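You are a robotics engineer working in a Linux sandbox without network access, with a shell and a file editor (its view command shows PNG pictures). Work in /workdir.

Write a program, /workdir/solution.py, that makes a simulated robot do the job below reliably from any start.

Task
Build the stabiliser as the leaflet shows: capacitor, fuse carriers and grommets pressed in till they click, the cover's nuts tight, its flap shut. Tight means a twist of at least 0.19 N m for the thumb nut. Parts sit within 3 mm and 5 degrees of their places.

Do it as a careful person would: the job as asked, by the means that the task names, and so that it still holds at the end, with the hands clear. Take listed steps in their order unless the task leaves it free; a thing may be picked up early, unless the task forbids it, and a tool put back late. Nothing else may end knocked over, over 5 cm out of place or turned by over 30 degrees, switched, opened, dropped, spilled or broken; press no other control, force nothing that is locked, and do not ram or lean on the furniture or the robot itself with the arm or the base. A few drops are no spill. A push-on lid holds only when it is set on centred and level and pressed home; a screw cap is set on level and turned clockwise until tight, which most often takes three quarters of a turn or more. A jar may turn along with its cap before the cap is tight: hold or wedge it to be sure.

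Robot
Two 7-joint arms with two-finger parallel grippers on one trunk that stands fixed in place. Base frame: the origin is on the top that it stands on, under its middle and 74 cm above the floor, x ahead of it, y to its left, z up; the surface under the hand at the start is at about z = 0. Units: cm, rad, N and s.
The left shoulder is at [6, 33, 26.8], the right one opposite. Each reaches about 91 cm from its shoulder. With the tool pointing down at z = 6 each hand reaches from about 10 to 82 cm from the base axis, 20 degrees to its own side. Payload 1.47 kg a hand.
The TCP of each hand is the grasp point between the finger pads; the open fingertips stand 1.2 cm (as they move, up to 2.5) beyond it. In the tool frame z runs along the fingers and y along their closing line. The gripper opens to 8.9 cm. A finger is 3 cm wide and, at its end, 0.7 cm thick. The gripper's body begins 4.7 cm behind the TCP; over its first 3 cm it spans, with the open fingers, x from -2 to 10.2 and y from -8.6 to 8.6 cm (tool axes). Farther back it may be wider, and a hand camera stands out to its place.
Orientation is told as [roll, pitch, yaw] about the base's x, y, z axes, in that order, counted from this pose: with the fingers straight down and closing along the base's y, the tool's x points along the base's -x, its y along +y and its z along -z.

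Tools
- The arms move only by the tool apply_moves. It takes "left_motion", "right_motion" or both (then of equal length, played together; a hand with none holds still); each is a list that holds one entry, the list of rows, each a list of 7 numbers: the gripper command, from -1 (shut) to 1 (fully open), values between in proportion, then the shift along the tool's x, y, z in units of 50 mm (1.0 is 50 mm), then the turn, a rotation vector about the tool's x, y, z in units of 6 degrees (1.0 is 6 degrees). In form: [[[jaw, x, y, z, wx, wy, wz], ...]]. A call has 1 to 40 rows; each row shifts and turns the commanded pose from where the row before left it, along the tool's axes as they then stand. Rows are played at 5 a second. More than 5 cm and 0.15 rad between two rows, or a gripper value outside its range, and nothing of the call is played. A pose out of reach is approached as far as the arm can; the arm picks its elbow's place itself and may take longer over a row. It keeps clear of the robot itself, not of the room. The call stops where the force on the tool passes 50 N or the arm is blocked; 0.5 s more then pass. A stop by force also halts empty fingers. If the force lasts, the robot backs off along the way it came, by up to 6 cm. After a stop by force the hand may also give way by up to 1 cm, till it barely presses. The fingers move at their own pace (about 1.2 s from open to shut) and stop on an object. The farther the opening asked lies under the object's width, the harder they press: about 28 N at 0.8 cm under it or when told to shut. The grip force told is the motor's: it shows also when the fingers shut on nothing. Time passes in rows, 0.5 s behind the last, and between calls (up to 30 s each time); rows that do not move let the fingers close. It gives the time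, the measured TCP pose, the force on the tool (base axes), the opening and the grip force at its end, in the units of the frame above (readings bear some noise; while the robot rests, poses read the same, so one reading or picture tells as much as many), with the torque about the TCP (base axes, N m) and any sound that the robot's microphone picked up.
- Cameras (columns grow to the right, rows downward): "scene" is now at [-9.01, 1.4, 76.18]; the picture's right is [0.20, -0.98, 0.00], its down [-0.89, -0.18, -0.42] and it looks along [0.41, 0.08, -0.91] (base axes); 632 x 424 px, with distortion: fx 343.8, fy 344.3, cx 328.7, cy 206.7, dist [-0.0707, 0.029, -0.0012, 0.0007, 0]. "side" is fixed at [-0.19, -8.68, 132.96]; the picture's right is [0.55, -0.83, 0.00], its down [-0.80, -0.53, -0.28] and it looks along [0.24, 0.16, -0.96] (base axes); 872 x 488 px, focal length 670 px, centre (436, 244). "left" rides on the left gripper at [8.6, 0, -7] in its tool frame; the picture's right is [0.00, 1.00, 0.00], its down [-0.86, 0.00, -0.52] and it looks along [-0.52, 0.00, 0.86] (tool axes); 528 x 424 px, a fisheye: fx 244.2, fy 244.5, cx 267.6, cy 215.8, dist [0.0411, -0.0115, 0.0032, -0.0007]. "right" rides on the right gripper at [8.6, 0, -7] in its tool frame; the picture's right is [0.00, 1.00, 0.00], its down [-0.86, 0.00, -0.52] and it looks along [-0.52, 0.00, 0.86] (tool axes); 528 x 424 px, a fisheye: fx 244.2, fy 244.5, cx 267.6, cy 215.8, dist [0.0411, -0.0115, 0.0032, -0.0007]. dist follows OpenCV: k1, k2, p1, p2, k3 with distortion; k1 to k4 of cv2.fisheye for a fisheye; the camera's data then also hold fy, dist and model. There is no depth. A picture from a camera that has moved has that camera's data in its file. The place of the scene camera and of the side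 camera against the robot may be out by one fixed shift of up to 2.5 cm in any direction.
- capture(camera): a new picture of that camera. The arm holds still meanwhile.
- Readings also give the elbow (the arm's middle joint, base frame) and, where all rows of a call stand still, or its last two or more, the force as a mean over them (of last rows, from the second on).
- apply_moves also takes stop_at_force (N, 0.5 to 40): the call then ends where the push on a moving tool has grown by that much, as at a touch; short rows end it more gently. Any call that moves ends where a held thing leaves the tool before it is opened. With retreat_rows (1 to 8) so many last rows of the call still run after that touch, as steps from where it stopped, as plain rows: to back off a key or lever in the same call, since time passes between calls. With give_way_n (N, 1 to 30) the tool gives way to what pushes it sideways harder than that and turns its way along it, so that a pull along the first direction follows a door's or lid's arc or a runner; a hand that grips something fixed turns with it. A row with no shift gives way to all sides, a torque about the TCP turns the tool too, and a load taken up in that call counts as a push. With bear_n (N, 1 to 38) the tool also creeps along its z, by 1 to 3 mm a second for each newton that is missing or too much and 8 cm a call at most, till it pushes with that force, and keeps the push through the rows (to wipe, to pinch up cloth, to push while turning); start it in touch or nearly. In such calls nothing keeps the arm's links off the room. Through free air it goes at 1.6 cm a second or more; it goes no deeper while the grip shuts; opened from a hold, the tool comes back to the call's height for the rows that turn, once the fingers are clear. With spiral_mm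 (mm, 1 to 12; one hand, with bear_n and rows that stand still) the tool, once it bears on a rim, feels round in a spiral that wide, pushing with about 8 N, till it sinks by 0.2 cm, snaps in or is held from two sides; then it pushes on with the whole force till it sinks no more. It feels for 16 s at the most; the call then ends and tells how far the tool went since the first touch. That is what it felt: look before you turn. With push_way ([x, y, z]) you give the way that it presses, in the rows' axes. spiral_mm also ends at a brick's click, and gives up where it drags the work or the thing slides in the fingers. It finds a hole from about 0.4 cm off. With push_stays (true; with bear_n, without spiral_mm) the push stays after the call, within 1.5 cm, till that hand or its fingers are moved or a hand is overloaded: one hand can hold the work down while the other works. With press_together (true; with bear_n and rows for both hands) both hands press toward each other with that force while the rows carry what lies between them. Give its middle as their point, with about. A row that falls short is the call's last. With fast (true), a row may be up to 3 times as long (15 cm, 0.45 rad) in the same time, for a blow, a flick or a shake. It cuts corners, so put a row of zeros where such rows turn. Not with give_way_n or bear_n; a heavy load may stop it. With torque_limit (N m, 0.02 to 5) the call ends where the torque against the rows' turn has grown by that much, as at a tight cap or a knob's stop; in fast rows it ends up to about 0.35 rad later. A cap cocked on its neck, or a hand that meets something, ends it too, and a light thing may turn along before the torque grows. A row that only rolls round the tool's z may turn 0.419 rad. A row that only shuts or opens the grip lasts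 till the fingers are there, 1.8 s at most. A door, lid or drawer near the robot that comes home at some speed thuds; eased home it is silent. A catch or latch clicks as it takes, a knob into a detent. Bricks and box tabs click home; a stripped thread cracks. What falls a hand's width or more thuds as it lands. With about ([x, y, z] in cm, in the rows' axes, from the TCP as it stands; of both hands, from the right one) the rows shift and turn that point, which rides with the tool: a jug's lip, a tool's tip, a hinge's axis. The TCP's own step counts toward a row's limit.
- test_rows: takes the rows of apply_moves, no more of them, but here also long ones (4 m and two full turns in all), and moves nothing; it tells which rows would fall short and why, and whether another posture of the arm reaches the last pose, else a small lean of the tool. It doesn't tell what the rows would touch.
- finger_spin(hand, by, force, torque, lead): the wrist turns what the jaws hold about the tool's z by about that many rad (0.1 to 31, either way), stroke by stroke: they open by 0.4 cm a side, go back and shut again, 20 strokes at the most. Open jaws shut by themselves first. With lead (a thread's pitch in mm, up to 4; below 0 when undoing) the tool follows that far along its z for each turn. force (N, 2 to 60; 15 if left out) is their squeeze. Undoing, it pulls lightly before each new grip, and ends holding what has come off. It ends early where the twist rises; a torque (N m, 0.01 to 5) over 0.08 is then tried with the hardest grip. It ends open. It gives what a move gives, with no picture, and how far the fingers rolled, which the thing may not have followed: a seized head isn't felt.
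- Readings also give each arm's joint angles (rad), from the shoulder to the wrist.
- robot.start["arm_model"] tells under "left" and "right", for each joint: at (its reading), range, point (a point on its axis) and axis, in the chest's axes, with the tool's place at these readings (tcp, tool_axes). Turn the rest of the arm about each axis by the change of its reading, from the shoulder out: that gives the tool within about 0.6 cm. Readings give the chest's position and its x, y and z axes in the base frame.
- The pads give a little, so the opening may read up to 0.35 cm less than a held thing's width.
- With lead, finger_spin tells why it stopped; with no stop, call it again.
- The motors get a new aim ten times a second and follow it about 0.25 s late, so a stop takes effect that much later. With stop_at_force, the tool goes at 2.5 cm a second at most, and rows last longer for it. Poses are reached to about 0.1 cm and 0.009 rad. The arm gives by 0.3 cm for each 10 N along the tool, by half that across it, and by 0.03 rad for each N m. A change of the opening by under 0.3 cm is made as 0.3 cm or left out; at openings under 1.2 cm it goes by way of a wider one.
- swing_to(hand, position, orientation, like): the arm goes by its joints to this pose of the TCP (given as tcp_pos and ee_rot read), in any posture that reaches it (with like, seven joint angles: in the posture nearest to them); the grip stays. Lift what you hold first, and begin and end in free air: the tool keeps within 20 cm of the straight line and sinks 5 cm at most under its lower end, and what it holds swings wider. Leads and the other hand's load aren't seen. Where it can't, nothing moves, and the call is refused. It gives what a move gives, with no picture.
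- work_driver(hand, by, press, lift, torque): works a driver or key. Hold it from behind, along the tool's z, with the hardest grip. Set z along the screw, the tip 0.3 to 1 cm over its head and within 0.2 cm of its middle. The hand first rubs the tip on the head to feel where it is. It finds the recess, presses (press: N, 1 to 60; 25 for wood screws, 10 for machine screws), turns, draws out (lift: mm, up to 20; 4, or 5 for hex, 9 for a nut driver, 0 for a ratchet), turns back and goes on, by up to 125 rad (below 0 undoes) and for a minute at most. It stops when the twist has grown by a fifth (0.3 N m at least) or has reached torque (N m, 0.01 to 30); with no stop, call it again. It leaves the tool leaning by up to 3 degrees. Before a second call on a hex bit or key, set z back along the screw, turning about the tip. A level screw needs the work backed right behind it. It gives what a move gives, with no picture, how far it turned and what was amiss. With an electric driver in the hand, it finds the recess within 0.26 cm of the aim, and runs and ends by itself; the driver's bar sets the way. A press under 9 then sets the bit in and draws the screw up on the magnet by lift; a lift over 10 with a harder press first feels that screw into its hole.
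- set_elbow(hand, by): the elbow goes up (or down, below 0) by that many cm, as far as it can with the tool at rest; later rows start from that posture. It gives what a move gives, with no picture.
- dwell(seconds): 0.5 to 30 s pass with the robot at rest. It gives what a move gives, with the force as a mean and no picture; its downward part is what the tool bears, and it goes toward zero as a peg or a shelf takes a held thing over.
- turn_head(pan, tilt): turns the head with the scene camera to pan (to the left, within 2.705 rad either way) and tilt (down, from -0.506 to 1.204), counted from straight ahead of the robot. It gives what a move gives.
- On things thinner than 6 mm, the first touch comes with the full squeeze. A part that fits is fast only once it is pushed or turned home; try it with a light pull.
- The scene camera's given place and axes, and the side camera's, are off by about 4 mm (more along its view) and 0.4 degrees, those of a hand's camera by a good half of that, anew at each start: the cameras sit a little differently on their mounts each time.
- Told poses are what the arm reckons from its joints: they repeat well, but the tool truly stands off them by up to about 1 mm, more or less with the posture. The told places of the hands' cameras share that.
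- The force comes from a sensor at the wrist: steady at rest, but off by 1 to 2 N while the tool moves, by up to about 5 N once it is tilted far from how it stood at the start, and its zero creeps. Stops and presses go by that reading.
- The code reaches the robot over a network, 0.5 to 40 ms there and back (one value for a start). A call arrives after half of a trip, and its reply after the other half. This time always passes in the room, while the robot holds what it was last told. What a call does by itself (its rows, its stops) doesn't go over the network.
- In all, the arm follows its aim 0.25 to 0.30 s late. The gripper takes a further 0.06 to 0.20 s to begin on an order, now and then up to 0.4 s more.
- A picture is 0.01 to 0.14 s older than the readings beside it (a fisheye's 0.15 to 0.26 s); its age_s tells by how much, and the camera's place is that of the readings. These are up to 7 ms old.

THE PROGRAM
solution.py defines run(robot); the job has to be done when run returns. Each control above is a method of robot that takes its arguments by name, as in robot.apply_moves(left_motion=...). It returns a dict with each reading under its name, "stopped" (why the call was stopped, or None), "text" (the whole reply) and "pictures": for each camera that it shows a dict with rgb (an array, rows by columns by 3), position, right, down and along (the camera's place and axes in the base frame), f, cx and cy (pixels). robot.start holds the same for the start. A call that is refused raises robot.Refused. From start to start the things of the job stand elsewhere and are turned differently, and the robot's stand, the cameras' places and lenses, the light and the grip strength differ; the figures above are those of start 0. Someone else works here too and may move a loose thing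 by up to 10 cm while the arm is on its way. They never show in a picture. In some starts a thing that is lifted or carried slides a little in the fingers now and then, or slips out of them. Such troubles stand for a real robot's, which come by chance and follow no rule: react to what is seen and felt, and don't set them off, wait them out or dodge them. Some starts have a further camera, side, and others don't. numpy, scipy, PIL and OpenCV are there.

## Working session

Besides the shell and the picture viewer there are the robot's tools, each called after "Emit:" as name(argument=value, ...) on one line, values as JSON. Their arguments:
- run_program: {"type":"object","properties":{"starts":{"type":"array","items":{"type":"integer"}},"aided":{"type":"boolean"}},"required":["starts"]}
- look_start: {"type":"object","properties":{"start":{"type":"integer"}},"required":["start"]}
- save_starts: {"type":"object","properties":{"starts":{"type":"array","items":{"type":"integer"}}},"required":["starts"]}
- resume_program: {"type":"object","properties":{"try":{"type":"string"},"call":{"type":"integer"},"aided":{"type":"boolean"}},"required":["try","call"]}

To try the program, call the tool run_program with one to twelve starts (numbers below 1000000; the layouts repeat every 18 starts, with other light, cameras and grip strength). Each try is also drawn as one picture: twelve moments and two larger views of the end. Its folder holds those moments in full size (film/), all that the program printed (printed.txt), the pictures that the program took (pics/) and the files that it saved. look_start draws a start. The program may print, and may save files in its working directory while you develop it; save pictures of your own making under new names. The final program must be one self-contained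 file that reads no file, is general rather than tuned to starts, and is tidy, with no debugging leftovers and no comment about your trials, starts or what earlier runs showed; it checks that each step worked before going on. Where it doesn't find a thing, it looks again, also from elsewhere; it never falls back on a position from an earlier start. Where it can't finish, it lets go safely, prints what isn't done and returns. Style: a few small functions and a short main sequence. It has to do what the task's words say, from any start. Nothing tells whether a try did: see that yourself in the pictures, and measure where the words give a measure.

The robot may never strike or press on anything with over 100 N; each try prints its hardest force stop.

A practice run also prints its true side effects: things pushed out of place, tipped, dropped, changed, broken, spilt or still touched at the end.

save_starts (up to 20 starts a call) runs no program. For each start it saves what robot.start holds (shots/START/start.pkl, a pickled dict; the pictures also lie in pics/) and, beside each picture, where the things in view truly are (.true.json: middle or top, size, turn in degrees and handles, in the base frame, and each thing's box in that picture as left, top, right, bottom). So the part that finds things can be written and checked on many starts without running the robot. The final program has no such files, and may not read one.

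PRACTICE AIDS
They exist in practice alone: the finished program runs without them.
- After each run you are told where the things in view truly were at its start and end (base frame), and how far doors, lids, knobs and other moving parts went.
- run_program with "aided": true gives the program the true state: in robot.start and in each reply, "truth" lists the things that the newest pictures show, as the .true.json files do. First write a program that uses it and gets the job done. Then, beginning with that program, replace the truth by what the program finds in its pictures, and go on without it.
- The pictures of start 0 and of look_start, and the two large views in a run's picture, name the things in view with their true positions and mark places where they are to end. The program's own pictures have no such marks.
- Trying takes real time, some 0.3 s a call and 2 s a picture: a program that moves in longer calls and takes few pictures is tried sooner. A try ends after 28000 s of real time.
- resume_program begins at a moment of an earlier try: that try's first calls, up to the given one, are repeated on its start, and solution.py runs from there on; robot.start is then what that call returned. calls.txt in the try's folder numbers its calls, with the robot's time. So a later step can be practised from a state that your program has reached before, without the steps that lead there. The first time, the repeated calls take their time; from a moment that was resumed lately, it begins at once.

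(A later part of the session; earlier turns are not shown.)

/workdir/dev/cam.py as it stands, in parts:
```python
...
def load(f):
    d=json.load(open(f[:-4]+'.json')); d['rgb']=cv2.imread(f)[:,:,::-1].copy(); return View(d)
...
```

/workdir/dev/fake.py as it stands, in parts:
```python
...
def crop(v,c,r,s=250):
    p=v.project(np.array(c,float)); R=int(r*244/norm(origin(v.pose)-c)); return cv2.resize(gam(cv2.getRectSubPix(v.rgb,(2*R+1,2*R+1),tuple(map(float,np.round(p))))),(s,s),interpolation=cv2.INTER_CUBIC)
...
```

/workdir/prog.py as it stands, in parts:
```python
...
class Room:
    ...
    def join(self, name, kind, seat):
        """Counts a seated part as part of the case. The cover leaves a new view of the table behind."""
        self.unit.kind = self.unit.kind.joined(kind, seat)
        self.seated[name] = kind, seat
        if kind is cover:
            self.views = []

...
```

```bash
cd /workdir && cat > tools/surveys.py <<'EOF'
"""Counts surveys (five high left views then five high right views) in self-contained tries."""
import glob, json, os, re, sys
import numpy as np
for d in sorted(sum((glob.glob(f'/workdir/runs/{n}_start*') for n in sys.argv[1:]), [])):
    calls = [l.split() for l in open(d + '/calls.txt')]
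    caps = []
    for f in sorted(glob.glob(d + '/pics/*.json'), key=lambda f: int(os.path.basename(f).split('_')[0])):
        n, cam = os.path.basename(f)[:-5].split('_')
        if int(n) and cam in ('left', 'right'):
            j = json.load(open(f)); p, a = np.array(j['position']), np.array(j['along'])
            caps.append((int(n), cam[0], -p[2] / a[2], p - a * p[2] / a[2]))
    s = ''.join(c[1] if c[2] > 32.5 and (abs(c[2] - 34) < 1.5 or abs(c[2] - 44) < 1.5) else '.' for c in caps)
    found = [m.start() for m in re.finditer('l{4,}r{4,}', s)]
    print(os.path.basename(d), len(found), [(caps[k][0], k) for k in found])
EOF
python tools/surveys.py 034 035; sed -n 25,60p src/f_arm.py; sed -n 185,250p src/f_arm.py
```

```text
034_start3000 4 [(9, 0), (177, 28), (276, 49), (460, 82)]
034_start3001 4 [(9, 0), (93, 16), (290, 47), (426, 73)]
034_start3002 4 [(9, 0), (95, 16), (291, 47), (434, 74)]
034_start3003 4 [(9, 0), (181, 28), (239, 43), (454, 78)]
034_start3004 3 [(9, 0), (92, 16), (351, 56)]
034_start3005 5 [(9, 0), (189, 30), (246, 45), (312, 58), (523, 94)]
034_start3006 3 [(11, 0), (101, 16), (371, 57)]
034_start3007 3 [(10, 0), (321, 47), (408, 64)]
034_start3008 5 [(9, 0), (205, 30), (254, 43), (313, 58), (490, 89)]
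035_start3009 3 [(11, 0), (265, 40), (406, 66)]
035_start3010 2 [(10, 0), (310, 46)]
035_start3011 5 [(9, 0), (96, 16), (149, 29), (296, 57), (460, 87)]
035_start3012 3 [(9, 0), (98, 16), (378, 59)]
035_start3013 2 [(10, 0), (294, 44)]
035_start3014 3 [(9, 0), (92, 16), (354, 56)]
035_start3015 3 [(9, 0), (125, 23), (384, 66)]
035_start3016 3 [(9, 0), (97, 16), (361, 56)]
035_start3017 3 [(10, 0), (105, 16), (335, 51)]
        self.tool[:3, :3] = Rotation.from_matrix(np.transpose(model["tool_axes"])).as_matrix()
        self.sense = np.sign(self.axes[0, 2])
        rods = [(link, point * [1, self.sense, 1] + self.points[0], radius) for link, a, b, radius in LINKS
                for point in np.linspace(a, b, int(norm(np.subtract(a, b)) / 5) + 2)]
        self.link, centres, self.radii = map(np.array, zip(*rods))
        self.centres = place(inv(self.frames(np.zeros(7))[self.link]), centres[:, None])
        self.held, self.source, self.width = None, None, 0
        self.take(robot.start)
        self.opening, self.home = self.width, self.joints
        room.fixtures.append(Solid(disc("white", *self.points[0, :2], 6.5, (0, 1.5)), disc("white", *self.points[0, :2], 5.2, (0, 20))))
        self.eye, self.mount, self.calibrated = inv(self.pose) @ View(robot.start["pictures"][side]).told, np.eye(4), False

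    def take(self, reply):
        self.reply = reply
        self.room.heard += " ".join(line for line in reply["text"].splitlines() if "heard" in line)
        self.pose = shift(*reply[self.side + "_tcp_pos"]) @ DOWN
        self.pose[:3, :3] = Rotation.from_euler("xyz", reply[self.side + "_ee_rot"]).as_matrix() @ DOWN[:3, :3]
        self.joints = np.array(reply[self.side + "_joint angles"])
        before, self.width, self.force = self.width, reply[self.side + "_gripper_width"], np.array(reply[self.side + "_force"])
        if self.held and (self.width < (0.6 if before >= 0.6 else 0.1) or "left the tool" in reply["text"]):
            self.held = self.held if 0.1 < self.width < 0.6 else None
            raise Trouble("the part slipped")

    def frames(self, joints):
        """How each link is displaced at these joint angles."""
        frames = [np.broadcast_to(np.eye(4), joints.shape[:-1] + (4, 4))]
        for twist, angle in zip(self.twists, np.moveaxis(joints - self.zero, -1, 0)[..., None, None]):
            frames.append(frames[-1] @ (np.eye(4) + np.sin(angle) * twist + (1 - np.cos(angle)) * (twist @ twist)))
        return np.stack(frames, -3)

    def solve(self, goals, joints, rounds=25):
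        """The joint angles nearest to the given ones that reach the goals, and whether they do."""
        for _ in range(rounds):
            frames = self.frames(joints)
            tool = frames[:, 7] @ self.tool
            axes = (frames[:, :7, :3, :3] @ self.axes[..., None])[..., 0]

    def park(self):
        if not self.parked:
            with contextlib.suppress(NoWay):
                self.travel(None, self.home)

    def travel(self, goal, joints):
        """Swings to a pose, in the given posture. Where the arm meets something it goes back a stage."""
        if joints is not self.home:
            self.other.park()
        routes = self.routes(joints)
        for _ in range(8):
            for via in next(routes, []):
                before = self.joints
                if not self.swing(via, goal if via is joints else None):
                    break
                if self.reply["stopped"]:
                    self.room.give_way(self.body(self.joints), self.radii)
                    self.swing(before)
                    raise NoWay("the arm met something")
                routes = self.routes(joints)
                if norm(self.body(self.joints) - self.body(via), axis=1).max() > 4:
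                    break
                if via is joints:
                    return
        raise NoWay("the arm finds no free way")

    def line(self, goal, opening=None, pace=2.5, pause=1, **options):
        """Moves the tool straight to a pose, by pace cm a row. Tells whether it got there unhindered."""
        self.opening = self.opening if opening is None else opening
        step = step_of(inv(self.pose) @ goal)
        count = int(min(max(norm(step[:3]) / pace, 25 * norm(step[3:]) / pace), 36)) + 1
        shifts = Rotation.from_rotvec(np.arange(count)[:, None] / count * step[3:]).inv().apply(step[:3] / count)
        jaw = float(np.clip(2 * self.opening / OPEN - 1, -1, 1))
        rows = [[jaw, *(row / 5).tolist(), *(np.degrees(step[3:]) / count / 6).tolist()] for row in shifts]
        self.take(self.robot.apply_moves(**{self.side + "_motion": [rows + [[jaw] + [0] * 6] * pause]}, **options))
        return not self.reply["stopped"] and "out of reach" not in self.reply["text"]

    def grip(self, opening):
        self.opening = opening
        row = [float(np.clip(2 * opening / OPEN - 1, -1, 1))] + [0] * 6
        self.take(self.robot.apply_moves(**{self.side + "_motion": [[row] * 3]}))

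    def picture(self):
        """Lets the arm come to rest, as a picture is a little older than its readings, and takes one."""
        self.take(self.robot.dwell(seconds=0.5))
        return View(self.robot.capture(camera=self.side)["pictures"][self.side], self.pose, self.width, self.mount)


def between(centres, radii, others, other_radii):
    """The least gap between two sets of balls."""
    squares = (centres ** 2).sum(-1)[..., None] + (others ** 2).sum(-1)[:, None] - 2 * centres @ np.swapaxes(others, 1, 2)
    return (np.sqrt(abs(squares)) - radii[:, None] - other_radii).min((1, 2))
```

```bash
cd /workdir && grep -n "def join" -A10 src/e_room.py; grep -n "def fetch" -A32 src/h_handle.py; python - <<'EOF'
ev={'034_start3000':[177,276],'034_start3001':[290],'034_start3002':[291],'034_start3003':[181,239],'034_start3005':[189,246,312],'034_start3007':[321,408],'034_start3008':[205,254,313],'035_start3009':[265],'035_start3011':[149,296],'035_start3015':[125]}
for d,ns in ev.items():
    calls=[l.split() for l in open(f'/workdir/runs/{d}/calls.txt')]
    for n in ns:
        print(d,n,''.join({'apply_moves':'m','swing_to':'S','dwell':'d','capture':'C','finger_spin':'F'}.get(c[3],'?') for c in calls[n-40:n]))
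EOF
```

```text
53:    def join(self, name, kind, seat):
54-        """Counts a seated part as part of the case. The cover leaves a new view of the table behind."""
55-        self.unit.kind = self.unit.kind.joined(kind, seat)
56-        self.seated[name] = kind, seat
57-        if kind is cover:
58-            self.views = []
59-
60-    def find_walls(self, views, doubt):
61-        right = crease(views, np.arange(-2, 65, 0.5), np.arange(-40, -100, -0.4), 1)
62-        back = crease(views, np.arange(-70, -25, 0.5), np.arange(55, 100, 0.4), 0)
63-        self.right = self.right if right is None else right + doubt
190:def fetch(arms, kind, seat):
191-    """Gets a part of this kind into one of the hands, held so that it can go into its seat. Returns that arm."""
192-    spot = None
193-    for _ in range(7):
194-        arm, target = pick(arms, *find(arms, kind, spot), arms[0].room.unit.pose @ seat)
195-        if target is None:
196-            return arm
197-        spot = set_down(arm, target)
198-    raise Trouble(f"no grip suits the {kind.name}")
199-
200-
201-def bear(arm, force, track, **options):
202-    """Presses straight down with a steady force while the tool follows a track of offsets."""
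203-    rows = [[-1, *step.tolist(), 0, 0, 0] for step in np.diff(track, axis=0) @ arm.pose[:3, :3] / 5]
204-    arm.take(arm.robot.apply_moves(**{arm.side + "_motion": [rows]}, bear_n=force, push_way=(-arm.pose[2, :3]).tolist(), **options))
205-
206-
207-def feel(arm, goal):
208-    """Lowers the held part towards its goal and, if it rests on a rim, bears down and then feels round. Tells whether it sank in there.
209-
210-    A grommet cannot circle once it straddles the wall, so it is rubbed first across the wall and then along it."""
211-    (rim, drop, force), axes = arm.held.kind.entry, arm.room.unit.pose[:3]
212-    zigzag = np.interp(np.arange(37), [0, 9, 27, 36], [0, 1, -1, 0])
213-    arm.line(shift(z=rim + 0.6) @ goal, pace=0.4, pause=3, stop_at_force=6)
214-    arm.line(shift(z=rim - drop - 0.5) @ goal, pace=0.1, stop_at_force=force)
215-    for search in ({}, {"spiral_mm": 4}, {"spiral_mm": 4}):
216-        short = arm.pose[2, 3] - goal[2, 3]
217-        if short < rim - drop:
218-            break
219-        if arm.held.kind is grommet:
220-            bear(arm, 5, np.outer(zigzag, 0.2 * axes[:, 1] if short > rim - 0.2 else 0.35 * axes[:, 0]))
221-        else:
222-            bear(arm, 9, np.zeros((9, 3)), **search)
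034_start3000 177 mmmmSSdCSdCSdCSdCSdCSSdCSdCSdCSdCSdCSdCS
034_start3000 276 dCSdCSdCSdCSSdCSdCSdCSdCSdCSdCSdCSdCSSdC
034_start3001 290 SdCSdCSdCSdCSSdCSdCSdCSdCSdCSdCSdCSdCSSS
034_start3002 291 dCSdCSdCSdCSSdCSdCSdCSdCSSSdCSdCSdCSdCSd
034_start3003 181 SmmmmSSdCSdCSdCSdCSdCSSdCSdCSdCSdCSdCSdC
034_start3003 239 SSdCSdCSdCSdCSdCSSdCSdCSdCSdCSSdCSdCSdCS
034_start3005 189 dCmmmSdCSdCSdCSdCSdCSSdCSdCSdCSdCSdCSdCS
034_start3005 246 SdCSdCSdCSdCSdCSSdCSSdCSdCSdCSSdCSSSdCSS
034_start3005 312 CSdCSSdCSdCSdCSdCSSSSdCSdCSdCSdCSSSdCSmd
034_start3007 321 SdCSdCSdCSSdCSdCSdCSdCSdCSdCSdCSmdCmmmmS
034_start3007 408 dCSSdCSdCSdCSdCSdCSSdCSdCSdCSdCSmdCmmmmS
034_start3008 205 SSdCSdCSdCSdCSdCSSdCSdCSdCSdCSdCSdCSdCSm
034_start3008 254 SSdCSdCSdCSdCSSdCSdCSdCSdCSdCSdCSSSdCSSd
034_start3008 313 dCSdCSdCSSdCSdCSdCSdCSdCSdCSdCSSmdCmmmmS
035_start3009 265 SdCSdCSdCSdCSSSdCSdCSdCSdCSdCSdCSdCSSdCS
035_start3011 149 dCSmdCmmmmmSSdCSdCSdCSdCSdCSSdCSdCSdCSdC
035_start3011 296 CSdCSdCSdCSdCSSdCSdCSdCSdCSdCSdCSdCSdCSd
035_start3015 125 dCSdCSmdCmmmSSdCSSdCSdCSdCSdCSSdCSdCSdCS
```

```bash
cd /workdir && cat > tools/before.py <<'EOF'
import glob, os, sys
from PIL import Image, ImageDraw
ev={'034_start3000':[28,49],'034_start3001':[47],'034_start3002':[47],'034_start3003':[28,43],'034_start3005':[30,45,58],'034_start3007':[47,64],'034_start3008':[30,43,58],'035_start3009':[40],'035_start3011':[29,57],'035_start3015':[23]}
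tiles=[]
for d,ks in ev.items():
    calls=[l.split() for l in open(f'/workdir/runs/{d}/calls.txt')]
    caps=[i for i,c in enumerate(calls) if c[3]=='capture'][1:]
    pics=sorted((f for f in glob.glob(f'/workdir/runs/{d}/pics/*.png') if 'scene' not in f and 'side' not in f and not os.path.basename(f).startswith('000')), key=lambda f:int(os.path.basename(f).split('_')[0]))
    for k in ks:
        n=caps[k]
        print(d,k,n+1,calls[n][1],len(caps)==len(pics),''.join({'apply_moves':'m','swing_to':'S','dwell':'d','capture':'C','finger_spin':'F'}.get(c[3],'?') for c in calls[n-34:n+1]))
        im=Image.open(pics[k-1]).resize((330,265)); ImageDraw.Draw(im).text((4,4),f'{d[-4:]} #{k-1}',fill='yellow'); tiles.append(im)
W=Image.new('RGB',(330*5,265*4))
for i,t in enumerate(tiles): W.paste(t,(330*(i%5),265*(i//5)))
W.save('/workdir/v/m.png')
EOF
python tools/before.py
```

```text
034_start3000 28 145 272.0 True CSSmdCmmmmSSdCmmmmmmmmdCmSSmmmmSSdC
034_start3000 49 235 442.8 True mmmmmmmmSdCSdCSSdCSdCSmdCmmmmmSSSdC
034_start3001 47 250 474.2 True mSdCmmmmmmSdCSSSSdCSmdCmmmmmSSSSSdC
034_start3002 47 250 478.2 True SSdCmmmmmmmmmmSSdCSdCSSSmdCmmmmmSdC
034_start3003 28 150 303.4 True CSSmdCmmmmSSdCmmmmmmmmdCmSSmmmmSSdC
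034_start3003 43 203 400.5 True CSdCSdCSdCSdCSdCSdCSdCSmdCmmmmmSSdC
034_start3005 30 157 319.9 True mSdCmmmmmmmmmmmmmSdCSSSdCSmdCmmmSdC
034_start3005 45 209 432.4 True dCSdCSdCSdCSdCSdCSSdCSdCSSmdCmmmSdC
034_start3005 58 263 549.2 True CSdCSdCSSdCSSSdCSSSdCSSSSSmdCmmmSdC
034_start3007 47 278 541.9 True mmmmmmSdCSSSdCSmdCmmmmSdCmmmmmmSSdC
034_start3007 64 358 863.4 True mmmmmmFmFmFmmSdCSSdCSSmdCmmmmmSSSdC
034_start3008 30 169 325.1 True mmmmmmmSmdCmmmmmmmmSmdCmmmmmmmmSSdC
034_start3008 43 214 416.3 True dCSSdCSdCSdCSdCSdCSdCSdCSmdCmmmSSdC
034_start3008 58 269 523.5 True SdCSdCSdCSdCSSSdCSSdCSdCSmdCmmmSSdC
035_start3009 40 225 471.1 True SSdCmmmmmmSSdCSSSSSSdCSSmdCmmmmmSdC
035_start3011 29 124 205.1 True SSdCSdCSdCSdCSdCSdCSdCSmdCmmmmmSSdC
035_start3011 57 257 463.8 True mmmSSdCmmmmmmmmmSSdCSdCSSSmdCmmmSdC
035_start3015 23 101 187.2 True CmmmmSdCmmmmmmmmmmSdCSdCSmdCmmmSSdC
```

View /workdir/v/m.png

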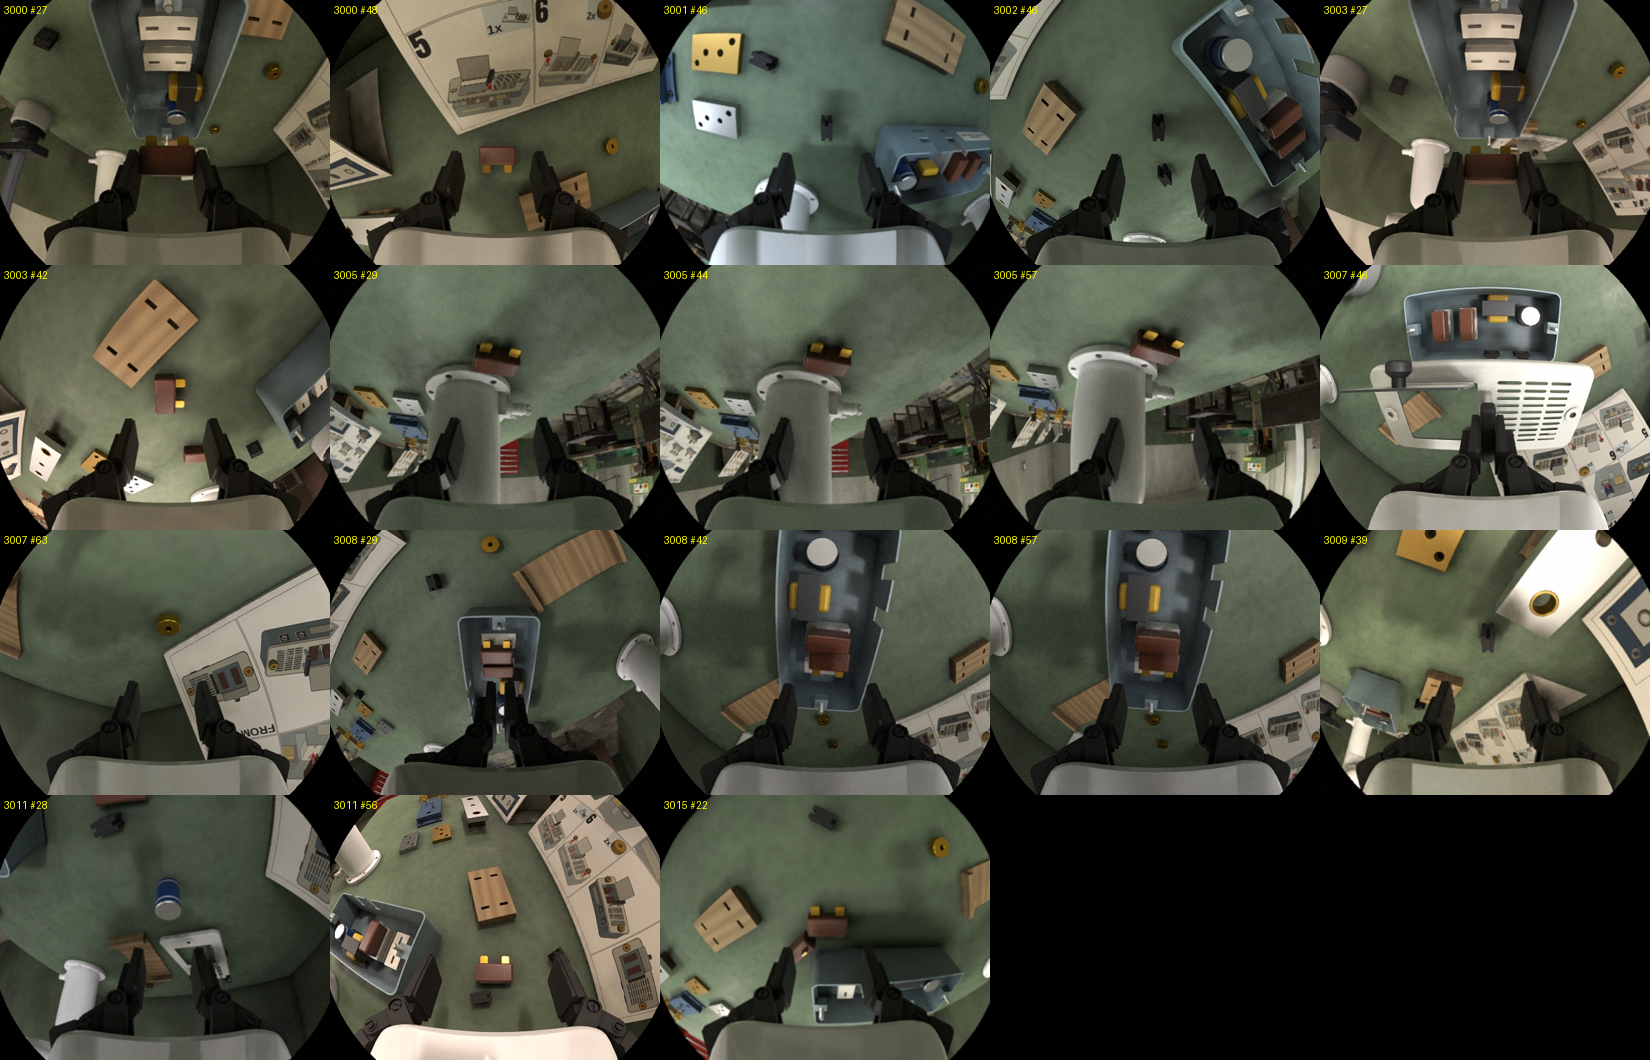

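```bash
cd /workdir && cat > tools/seq.py <<'EOF'
import glob, os, sys
from PIL import Image, ImageDraw
tiles=[]
for spec in sys.argv[1:]:
    d,ks=spec.split(':'); d=glob.glob(f'/workdir/runs/*_start{d}')[-1] if '_' not in d else f'/workdir/runs/{d}'
    pics=sorted((f for f in glob.glob(f'{d}/pics/*.png') if 'scene' not in f and 'side' not in f and not os.path.basename(f).startswith('000')), key=lambda f:int(os.path.basename(f).split('_')[0]))
    for k in map(int,ks.split(',')):
        im=Image.open(pics[k]).crop((64,40,464,400)); ImageDraw.Draw(im).text((4,4),f'{d[-4:]} #{k}',fill='yellow'); tiles.append(im)
W=Image.new('RGB',(400*4,360*((len(tiles)+3)//4)))
for i,t in enumerate(tiles): W.paste(t,(400*(i%4),360*(i//4)))
W.save('/workdir/v/m.png')
EOF
python tools/seq.py 3000:24,25,26,27 3003:24,25,26,27 3008:26,27,28,29; sed -n 158,189p src/h_handle.py; sed -n 222,280p src/h_handle.py
```

```text
def check_hold(arm):
    """Takes a picture and makes up for it if the held part has slid in the fingers. Returns that view, with the part blanked out."""
    view, held = arm.picture(), arm.held
    pose = arm.pose @ held.pose
    seen, share, _ = refine(held.kind, pose, [view], SAG, reaches=(9, 6, 3, 2))
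    if share > 0.6:
        held.pose = inv(arm.pose) @ shift(z=seen[2, 3] - pose[2, 3]) @ pose
    elif share < 0.5 and held.kind is carrier and arm.room.setbacks < 2:
        raise Trouble("the fuse carrier sits askew in the fingers")
    view.blank(held.kind.solid, arm.pose @ held.pose, 0.4)
    return view


def release(arm):
    arm.held = None
    arm.grip(arm.width + PLAY)
    arm.line(shift(z=RISE + 2) @ arm.pose, pace=1.5)


def set_down(arm, poses):
    """Sets the held part down in one of these poses. Returns where its centre then is."""
    kind = arm.held.kind
    pose = carry(arm, chain(poses, kind.turns), RISE)
    arm.line(shift(z=1.5) @ pose @ inv(arm.held.pose), pace=0.6, stop_at_force=6)
    arm.line(shift(z=-2.2) @ arm.pose, pace=0.15, stop_at_force=3)
    release(arm)
    arm.room.mark(kind.solid, pose)
    return Thing(kind, pose).centre


            bear(arm, 9, np.zeros((9, 3)), **search)
    return arm.pose[2, 3] - goal[2, 3] < rim - drop and norm(arm.pose[:2, 3] - goal[:2, 3]) < 0.6


def offer(arm, seat):
    """Starts the held part into its seat. Returns the height that the tool has when the part is home."""
    unit, kind = arm.room.unit, arm.held.kind
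    seat = inv(unit.pose) @ carry(arm, unit.pose @ seat @ kind.turns, RISE + 2, 0.5 * kind.size + 1)
    post = arm.pose
    for _ in range(3):
        locate(unit, [check_hold(arm)])
        goal = unit.pose @ seat @ inv(arm.held.pose)
        arm.line(shift(z=RISE + 2) @ goal)
        if feel(arm, goal):
            return goal[2, 3]
        arm.line(shift(z=goal[2, 3] + RISE + 2 - arm.pose[2, 3]) @ arm.pose, pace=0.6)
        arm.line(post)
    raise Trouble(f"the {kind.name} does not go in")
```

View /workdir/v/m.png

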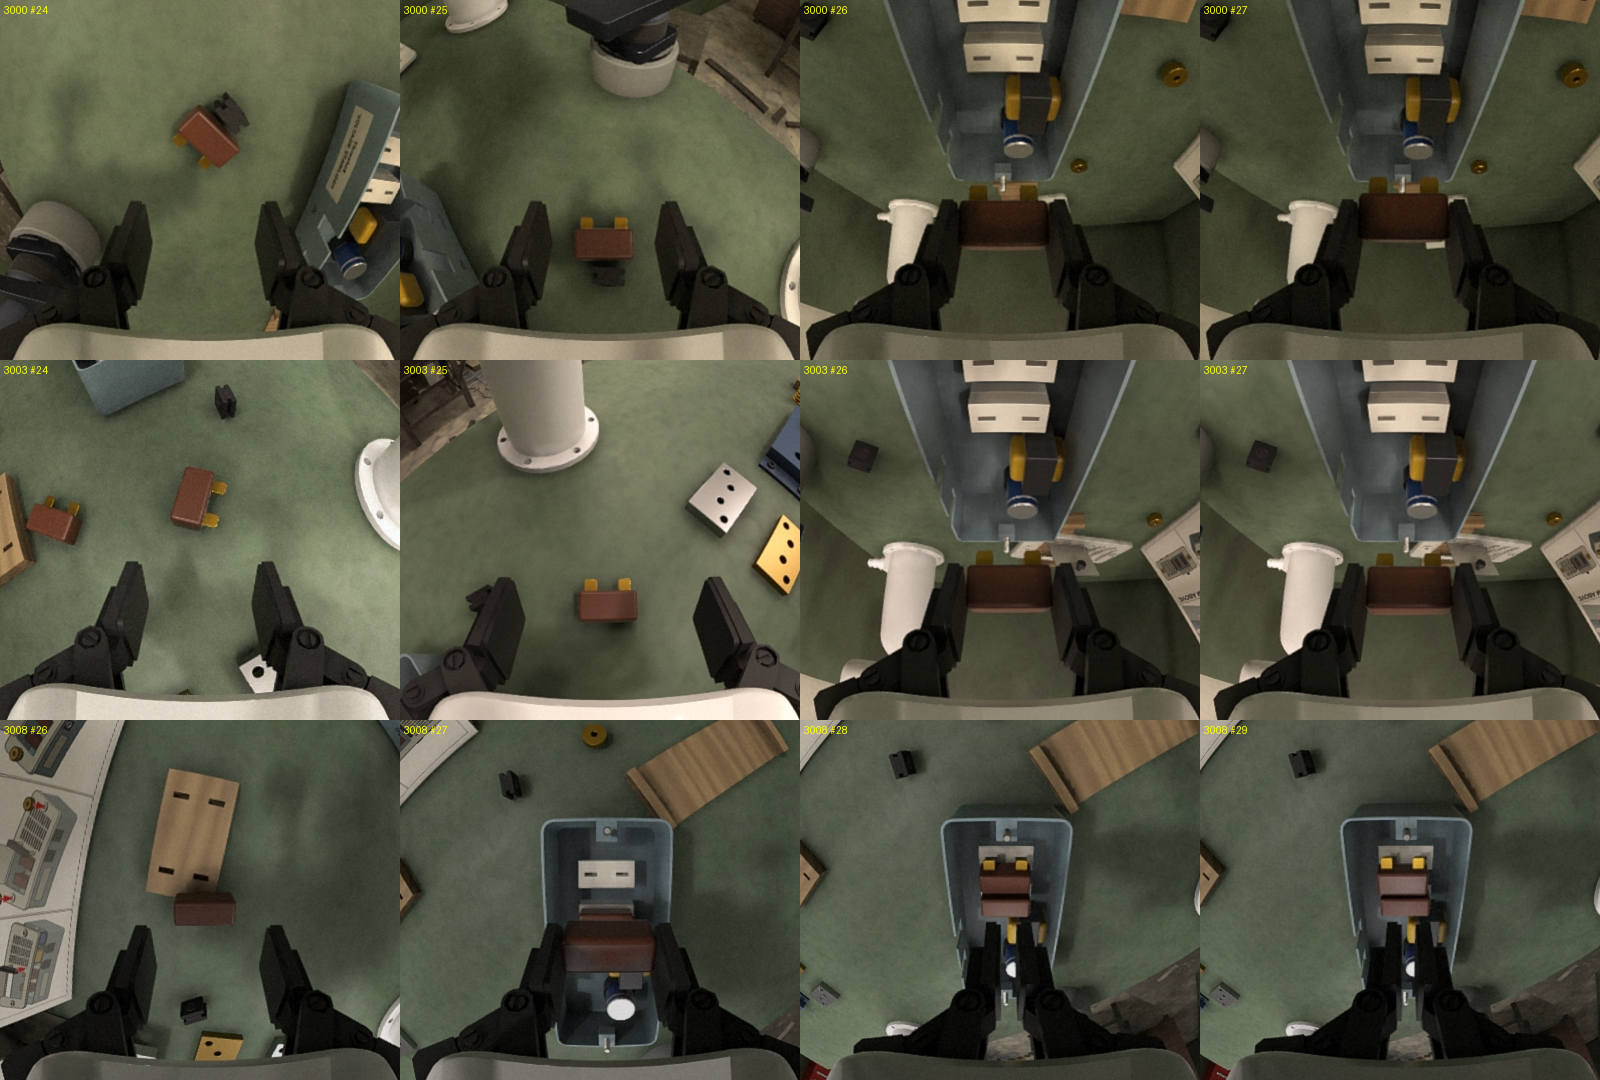

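```bash
cd /workdir; cp /tmp/solution_034.py /workdir/final_034.py; grep -il "leant" runs/029_*/log.txt runs/03[1-3]_*/log.txt; cat tools/dev_solution.py; cat dev/debug.py | head -120; cp tools/dev_solution.py solution.py
```

```text
import sys; sys.path[:0]=['/workdir','/workdir/dev']
import debug
def run(robot): debug.run(robot)
"""dev only: logs the robot's calls, keeps the truth, saves views"""
import sys,pickle,time,numpy as np
np.set_printoptions(precision=2,suppress=True,linewidth=200)
class Spy:
    def __init__(s,robot): s.r=robot; s.start=robot.start; s.Refused=robot.Refused; s.n=0; s.truth={}; s.last=[]; s.note(robot.start); s.t0=time.time(); s.out=sys.stdout; sys.stdout=open('log.txt','w',buffering=1)
    def note(s,r):
        if r.get('truth'):
            s.last=r['truth']
            for t in r['truth']: s.truth[(t['name'],round(t['centre'][0]/2),round(t['centre'][1]/2))]=t
    def __getattr__(s,name):
        f=getattr(s.r,name)
        def call(**k):
            s.n+=1
            try: r=f(**k)
            except s.Refused as e:
                print(f'#{s.n} {name} REFUSED',str(e)[:300],{a:np.round(b,2) for a,b in k.items() if a in('position','like')}); raise
            s.note(r)
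            if name in('capture','test_rows'): print(f'#{s.n} {name}',k.get('camera',''),f'({time.time()-s.t0:.0f}s)'); return r
            h=k.get('hand') or ('left' if 'left_motion' in k else 'right')
            extra=[l[:150] for l in r['text'].split('\n') if l and not l.startswith(('left_','right_','chest','head ','time_s','left joints allow','right joints allow','stopped in','hardest','stops so','truth'))]
            opt={a:b for a,b in k.items() if a not in('hand','left_motion','right_motion','position','orientation','like')}
            if name=='finger_spin' or 'torque_limit' in k: extra=[r[h+'_wrist_torque'],r[h+'_gripper_force'],[l for l in r['text'].split('\n') if not l.startswith(('left_','right_','chest','head ','time_s','truth'))]]
            if 'stop_at_force' in k: extra+=[l for l in r['text'].split('\n') if l.startswith('hardest')]
            dq=f"dq={abs(np.array(k['like'])-r[h+'_joint angles']).max():.2f} q={np.array(r[h+'_joint angles'])}" if 'like' in k else ''
            print(f"#{s.n} {name[:5]} {h[0]} t={r.get('time_s')} p={r[h+'_tcp_pos']} F={r[h+'_force']} w={r[h+'_gripper_width']}",dq,opt or '',('STOP '+r['stopped'][:70]) if r['stopped'] else '',extra or '')
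            return r
        return call

def run(robot,main=None,before=None):
    import shutil,importlib.util,traceback
    shutil.copy('/workdir/prog.py','prog_used.py')
    import prog as P
    robot=Spy(robot); log=[]
    def yaw(p): return np.degrees(np.arctan2(p[1,0],p[0,0]))
    def near(name,c):
        ts=[t for t in robot.last if name.split()[-1] in t['name']]
        if not ts: return ''
        t=min(ts,key=lambda t:np.linalg.norm(np.array(t['centre'])-c)); return f"truth {t['centre']} yaw {t.get('yaw')} tilt {t.get('tilt')}"
    def wrap(name,show,owner=P):
        f=getattr(owner,name)
        def g(*a,**k):
            t=time.process_time(); r=f(*a,**k)
            try: s=show(r,*a,**k)
            except Exception as e: s='DEBUGFAIL '+repr(e)
            if s: print(f'  {name} [{time.process_time()-t:.1f}s]',s)
            return r
        setattr(owner,name,g)
    def pic(v,arm):
        log.append(dict(n=robot.n,side=arm.side,tool=v.tool,opening=arm.width,pose=v.pose,truth=robot.last,held=arm.held and (arm.held.kind.name,arm.held.pose),unit=arm.room.unit and arm.room.unit.pose,joined=len(arm.room.unit.kind.solid.pieces) if arm.room.unit else 0,caller=sys._getframe(2).f_code.co_name))
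        pickle.dump(dict(log=log,truth=list(robot.truth.values()),height=arm.room.height),open('log.pkl','wb'))
    wrap('picture',pic,P.Arm)
    def ref(r,kind,pose,views,freedom,frame=None,**k):
        c=P.Thing(kind,r[0]).centre; d=P.step_of(P.inv(frame)@r[0]@P.inv(pose)@frame) if frame is not None else np.r_[c-P.Thing(kind,pose).centre,P.step_of(r[0]@P.inv(pose))[3:]]
        return f"{kind.name} c={c} yaw={yaw(r[0]):.1f} up={r[0][2,:3]} share={r[1]:.2f} moved={d[:3]} {np.degrees(d[3:]).round(1)} {near(kind.name,c)}"+(f" mount={P.step_of(r[2])*[1,1,1,57,57,57]}" if 'mount' in k else '')
    wrap('refine',ref)
    wrap('match',lambda r,kind,views,spot,h=None,ground=None:f"{kind.name} n={len(views)} c={P.Thing(kind,r[0][2]).centre} up={r[0][2][2,:3]} q={r[0][1]:.2f} s={[round(x[0]) for x in r]}"+(' raised' if h is not None else ' ground' if ground else ''))
    wrap('choose',lambda r,*a:'; '.join(f"{c:.1f} {arm.side} w{h[0]} lean{np.degrees(np.arccos(-h[1][2,2])):.0f} cam{h[1][2,0]:.1f} {'' if t is None else P.origin(t)}" for c,arm,h,t in r) or 'NONE')
    wrap('find_walls',lambda r,room,*a:f'{room.right:.1f} {room.back:.1f}',P.Room)
    init=P.Trouble.__init__
    def tinit(s,*a): print('  TROUBLE',type(s).__name__,*a,'<',[sys._getframe(i).f_code.co_name for i in (1,2,3)]); Exception.__init__(s,*a)
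    P.Trouble.__init__=tinit
    tr=P.Arm.travel; dumps=[]
    def travel(arm,goal,joints):
        try: return tr(arm,goal,joints)
        except P.NoWay:
            if len(dumps)<12:
                import copy
                a,b,room=copy.copy(arm),copy.copy(arm.other),copy.copy(arm.room); room.views=[]; room.tree=None
                for x,y in((a,b),(b,a)): x.robot=x.reply=None; x.room=room; x.other=y
                dumps.append(robot.n); pickle.dump((a,goal,joints),open(f'noway{len(dumps)}_{robot.n}.pkl','wb'))
            raise
    P.Arm.travel=travel
    at=P.attempt
    def attempt(arms,step,*args):
        print('== STEP',step.__name__,getattr(args[0],'name','') if args else '',f'call {robot.n} cpu {time.process_time():.0f}')
        return at(arms,step,*args)
    wrap('push_home',lambda r,*a:'PUSHHOME'); wrap('handier_places',lambda r,arms,pose:r and f'MOVECASE {P.origin(pose)[:2]} {yaw(pose):.0f} > {P.origin(r[0][1][-1])[:2]} {yaw(r[0][1][-1]):.0f} cost {r[0][0]:.1f}')
    P.attempt=attempt
    fe,ln,br,state=P.feel,P.Arm.line,P.bear,{}
    def where(arm):
        g=state['goal']; return (arm.pose[:3,3]-g[:3,3])@arm.room.unit.pose[:3,:3]
    def feel(arm,goal):
        state.update(goal=goal,n=''); r=fe(arm,goal); print(f"  OFFER {state['n']}{'+' if r else '-'}"); return r
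    def bear(arm,force,track,**k):
        a=where(arm); br(arm,force,track,**k); b=where(arm); how='s' if k else 'b' if len(track)<10 else 'x' if abs(track[9]@arm.room.unit.pose[:3,0])>.1 else 'y'
        state['n']+=f"{how}{b[2]:.2f} "; print(f"  PROBE bear {how} from {a} to {b} F {arm.force} {arm.reply['stopped']}")
    def line(arm,goal,*a,**k):
        r=ln(arm,goal,*a,**k); who=sys._getframe(1).f_code.co_name
        if who in('feel','press_down','screw_on') and 'stop_at_force' in k and 'goal' in state:
            if who=='feel' and k['stop_at_force']!=6: state['n']+=f"{where(arm)[2]:.2f} "
            print(f"  PROBE {who} {k['stop_at_force']:.0f}N end {where(arm)} tilt {np.degrees(P.step_of(P.inv(state['goal'])@arm.pose)[3:]).round(1)} F {arm.force} {'stop' if not r else ''} {arm.room.heard}")
        return r
    P.feel,P.Arm.line,P.bear=feel,line,bear
    wrap('snatches',lambda r,*a:'SNATCH '+('; '.join(f"{c:.1f} {arm.side} w{h[0]:.1f}" for c,arm,h,t in r[:3]) or 'NONE'))
    wrap('search_case',lambda r,arms,kind:'INCASE '+(f"{r[0].centre} local {P.place(P.inv(arms[0].room.unit.pose),[r[0].centre])[0]} {near(kind.name,r[0].centre)}" if r[0] else 'nothing'))
    wrap('flush_edge',lambda r,pose,view:f"up={r[2,:3]} {near('grommet',pose[:3,3])}")
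    if before: before(robot)
    try: (main or P.run)(robot)
    except Exception: traceback.print_exc(file=sys.stdout)
    print(f'== END call {robot.n} cpu {time.process_time():.0f}')

def resumed(robot,tryname,done):
    """arms as they were in an earlier try, with `done` parts in the case"""
    import prog as P,re
    n=int(tryname.split('start')[1])%18
    st=pickle.load(open(f'/workdir/shots/{n}/start.pkl','rb')); now=robot.start; robot.start=st
    room=P.Room(); arms=[P.Arm(robot,s,room) for s in('left','right')]; arms[0].other,arms[1].other=arms[::-1]
    L=pickle.load(open(f'/workdir/runs/{tryname}/log.pkl','rb'))
    room.right,room.back=[float(x) for x in re.findall(r'find_walls \S+ (\S+) (\S+)',open(f'/workdir/runs/{tryname}/log.txt').read())[-1]]
    for a in arms:
        places=P.shift(a.points[0,0]+np.array([[20],[28]]),a.points[0,1]*np.array([1,1.25]),50)
        j,c=a.postures(P.chain(places,P.around(8),P.DOWN)); a.home=j[c.argmin()]
    r=robot.dwell(seconds=.5)
    for a in arms:
        a.take(r); a.opening=a.width; e=[e for e in L['log'] if e['side']==a.side][-1]; a.mount=P.inv(e['tool']@a.eye)@e['pose']; a.calibrated=True
    kind=P.case
    seats=[a[1:] for a in P.PARTS.values()]; room.seated=dict(zip(P.PARTS,seats[:done]))
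    for k,s in seats[:done]: kind=kind.joined(k,s)
    room.unit=P.Thing(kind,L['log'][-1]['unit']); room.free[:]=P.LEVELS>=L['height'][...,None]; room.index()
    return arms
```

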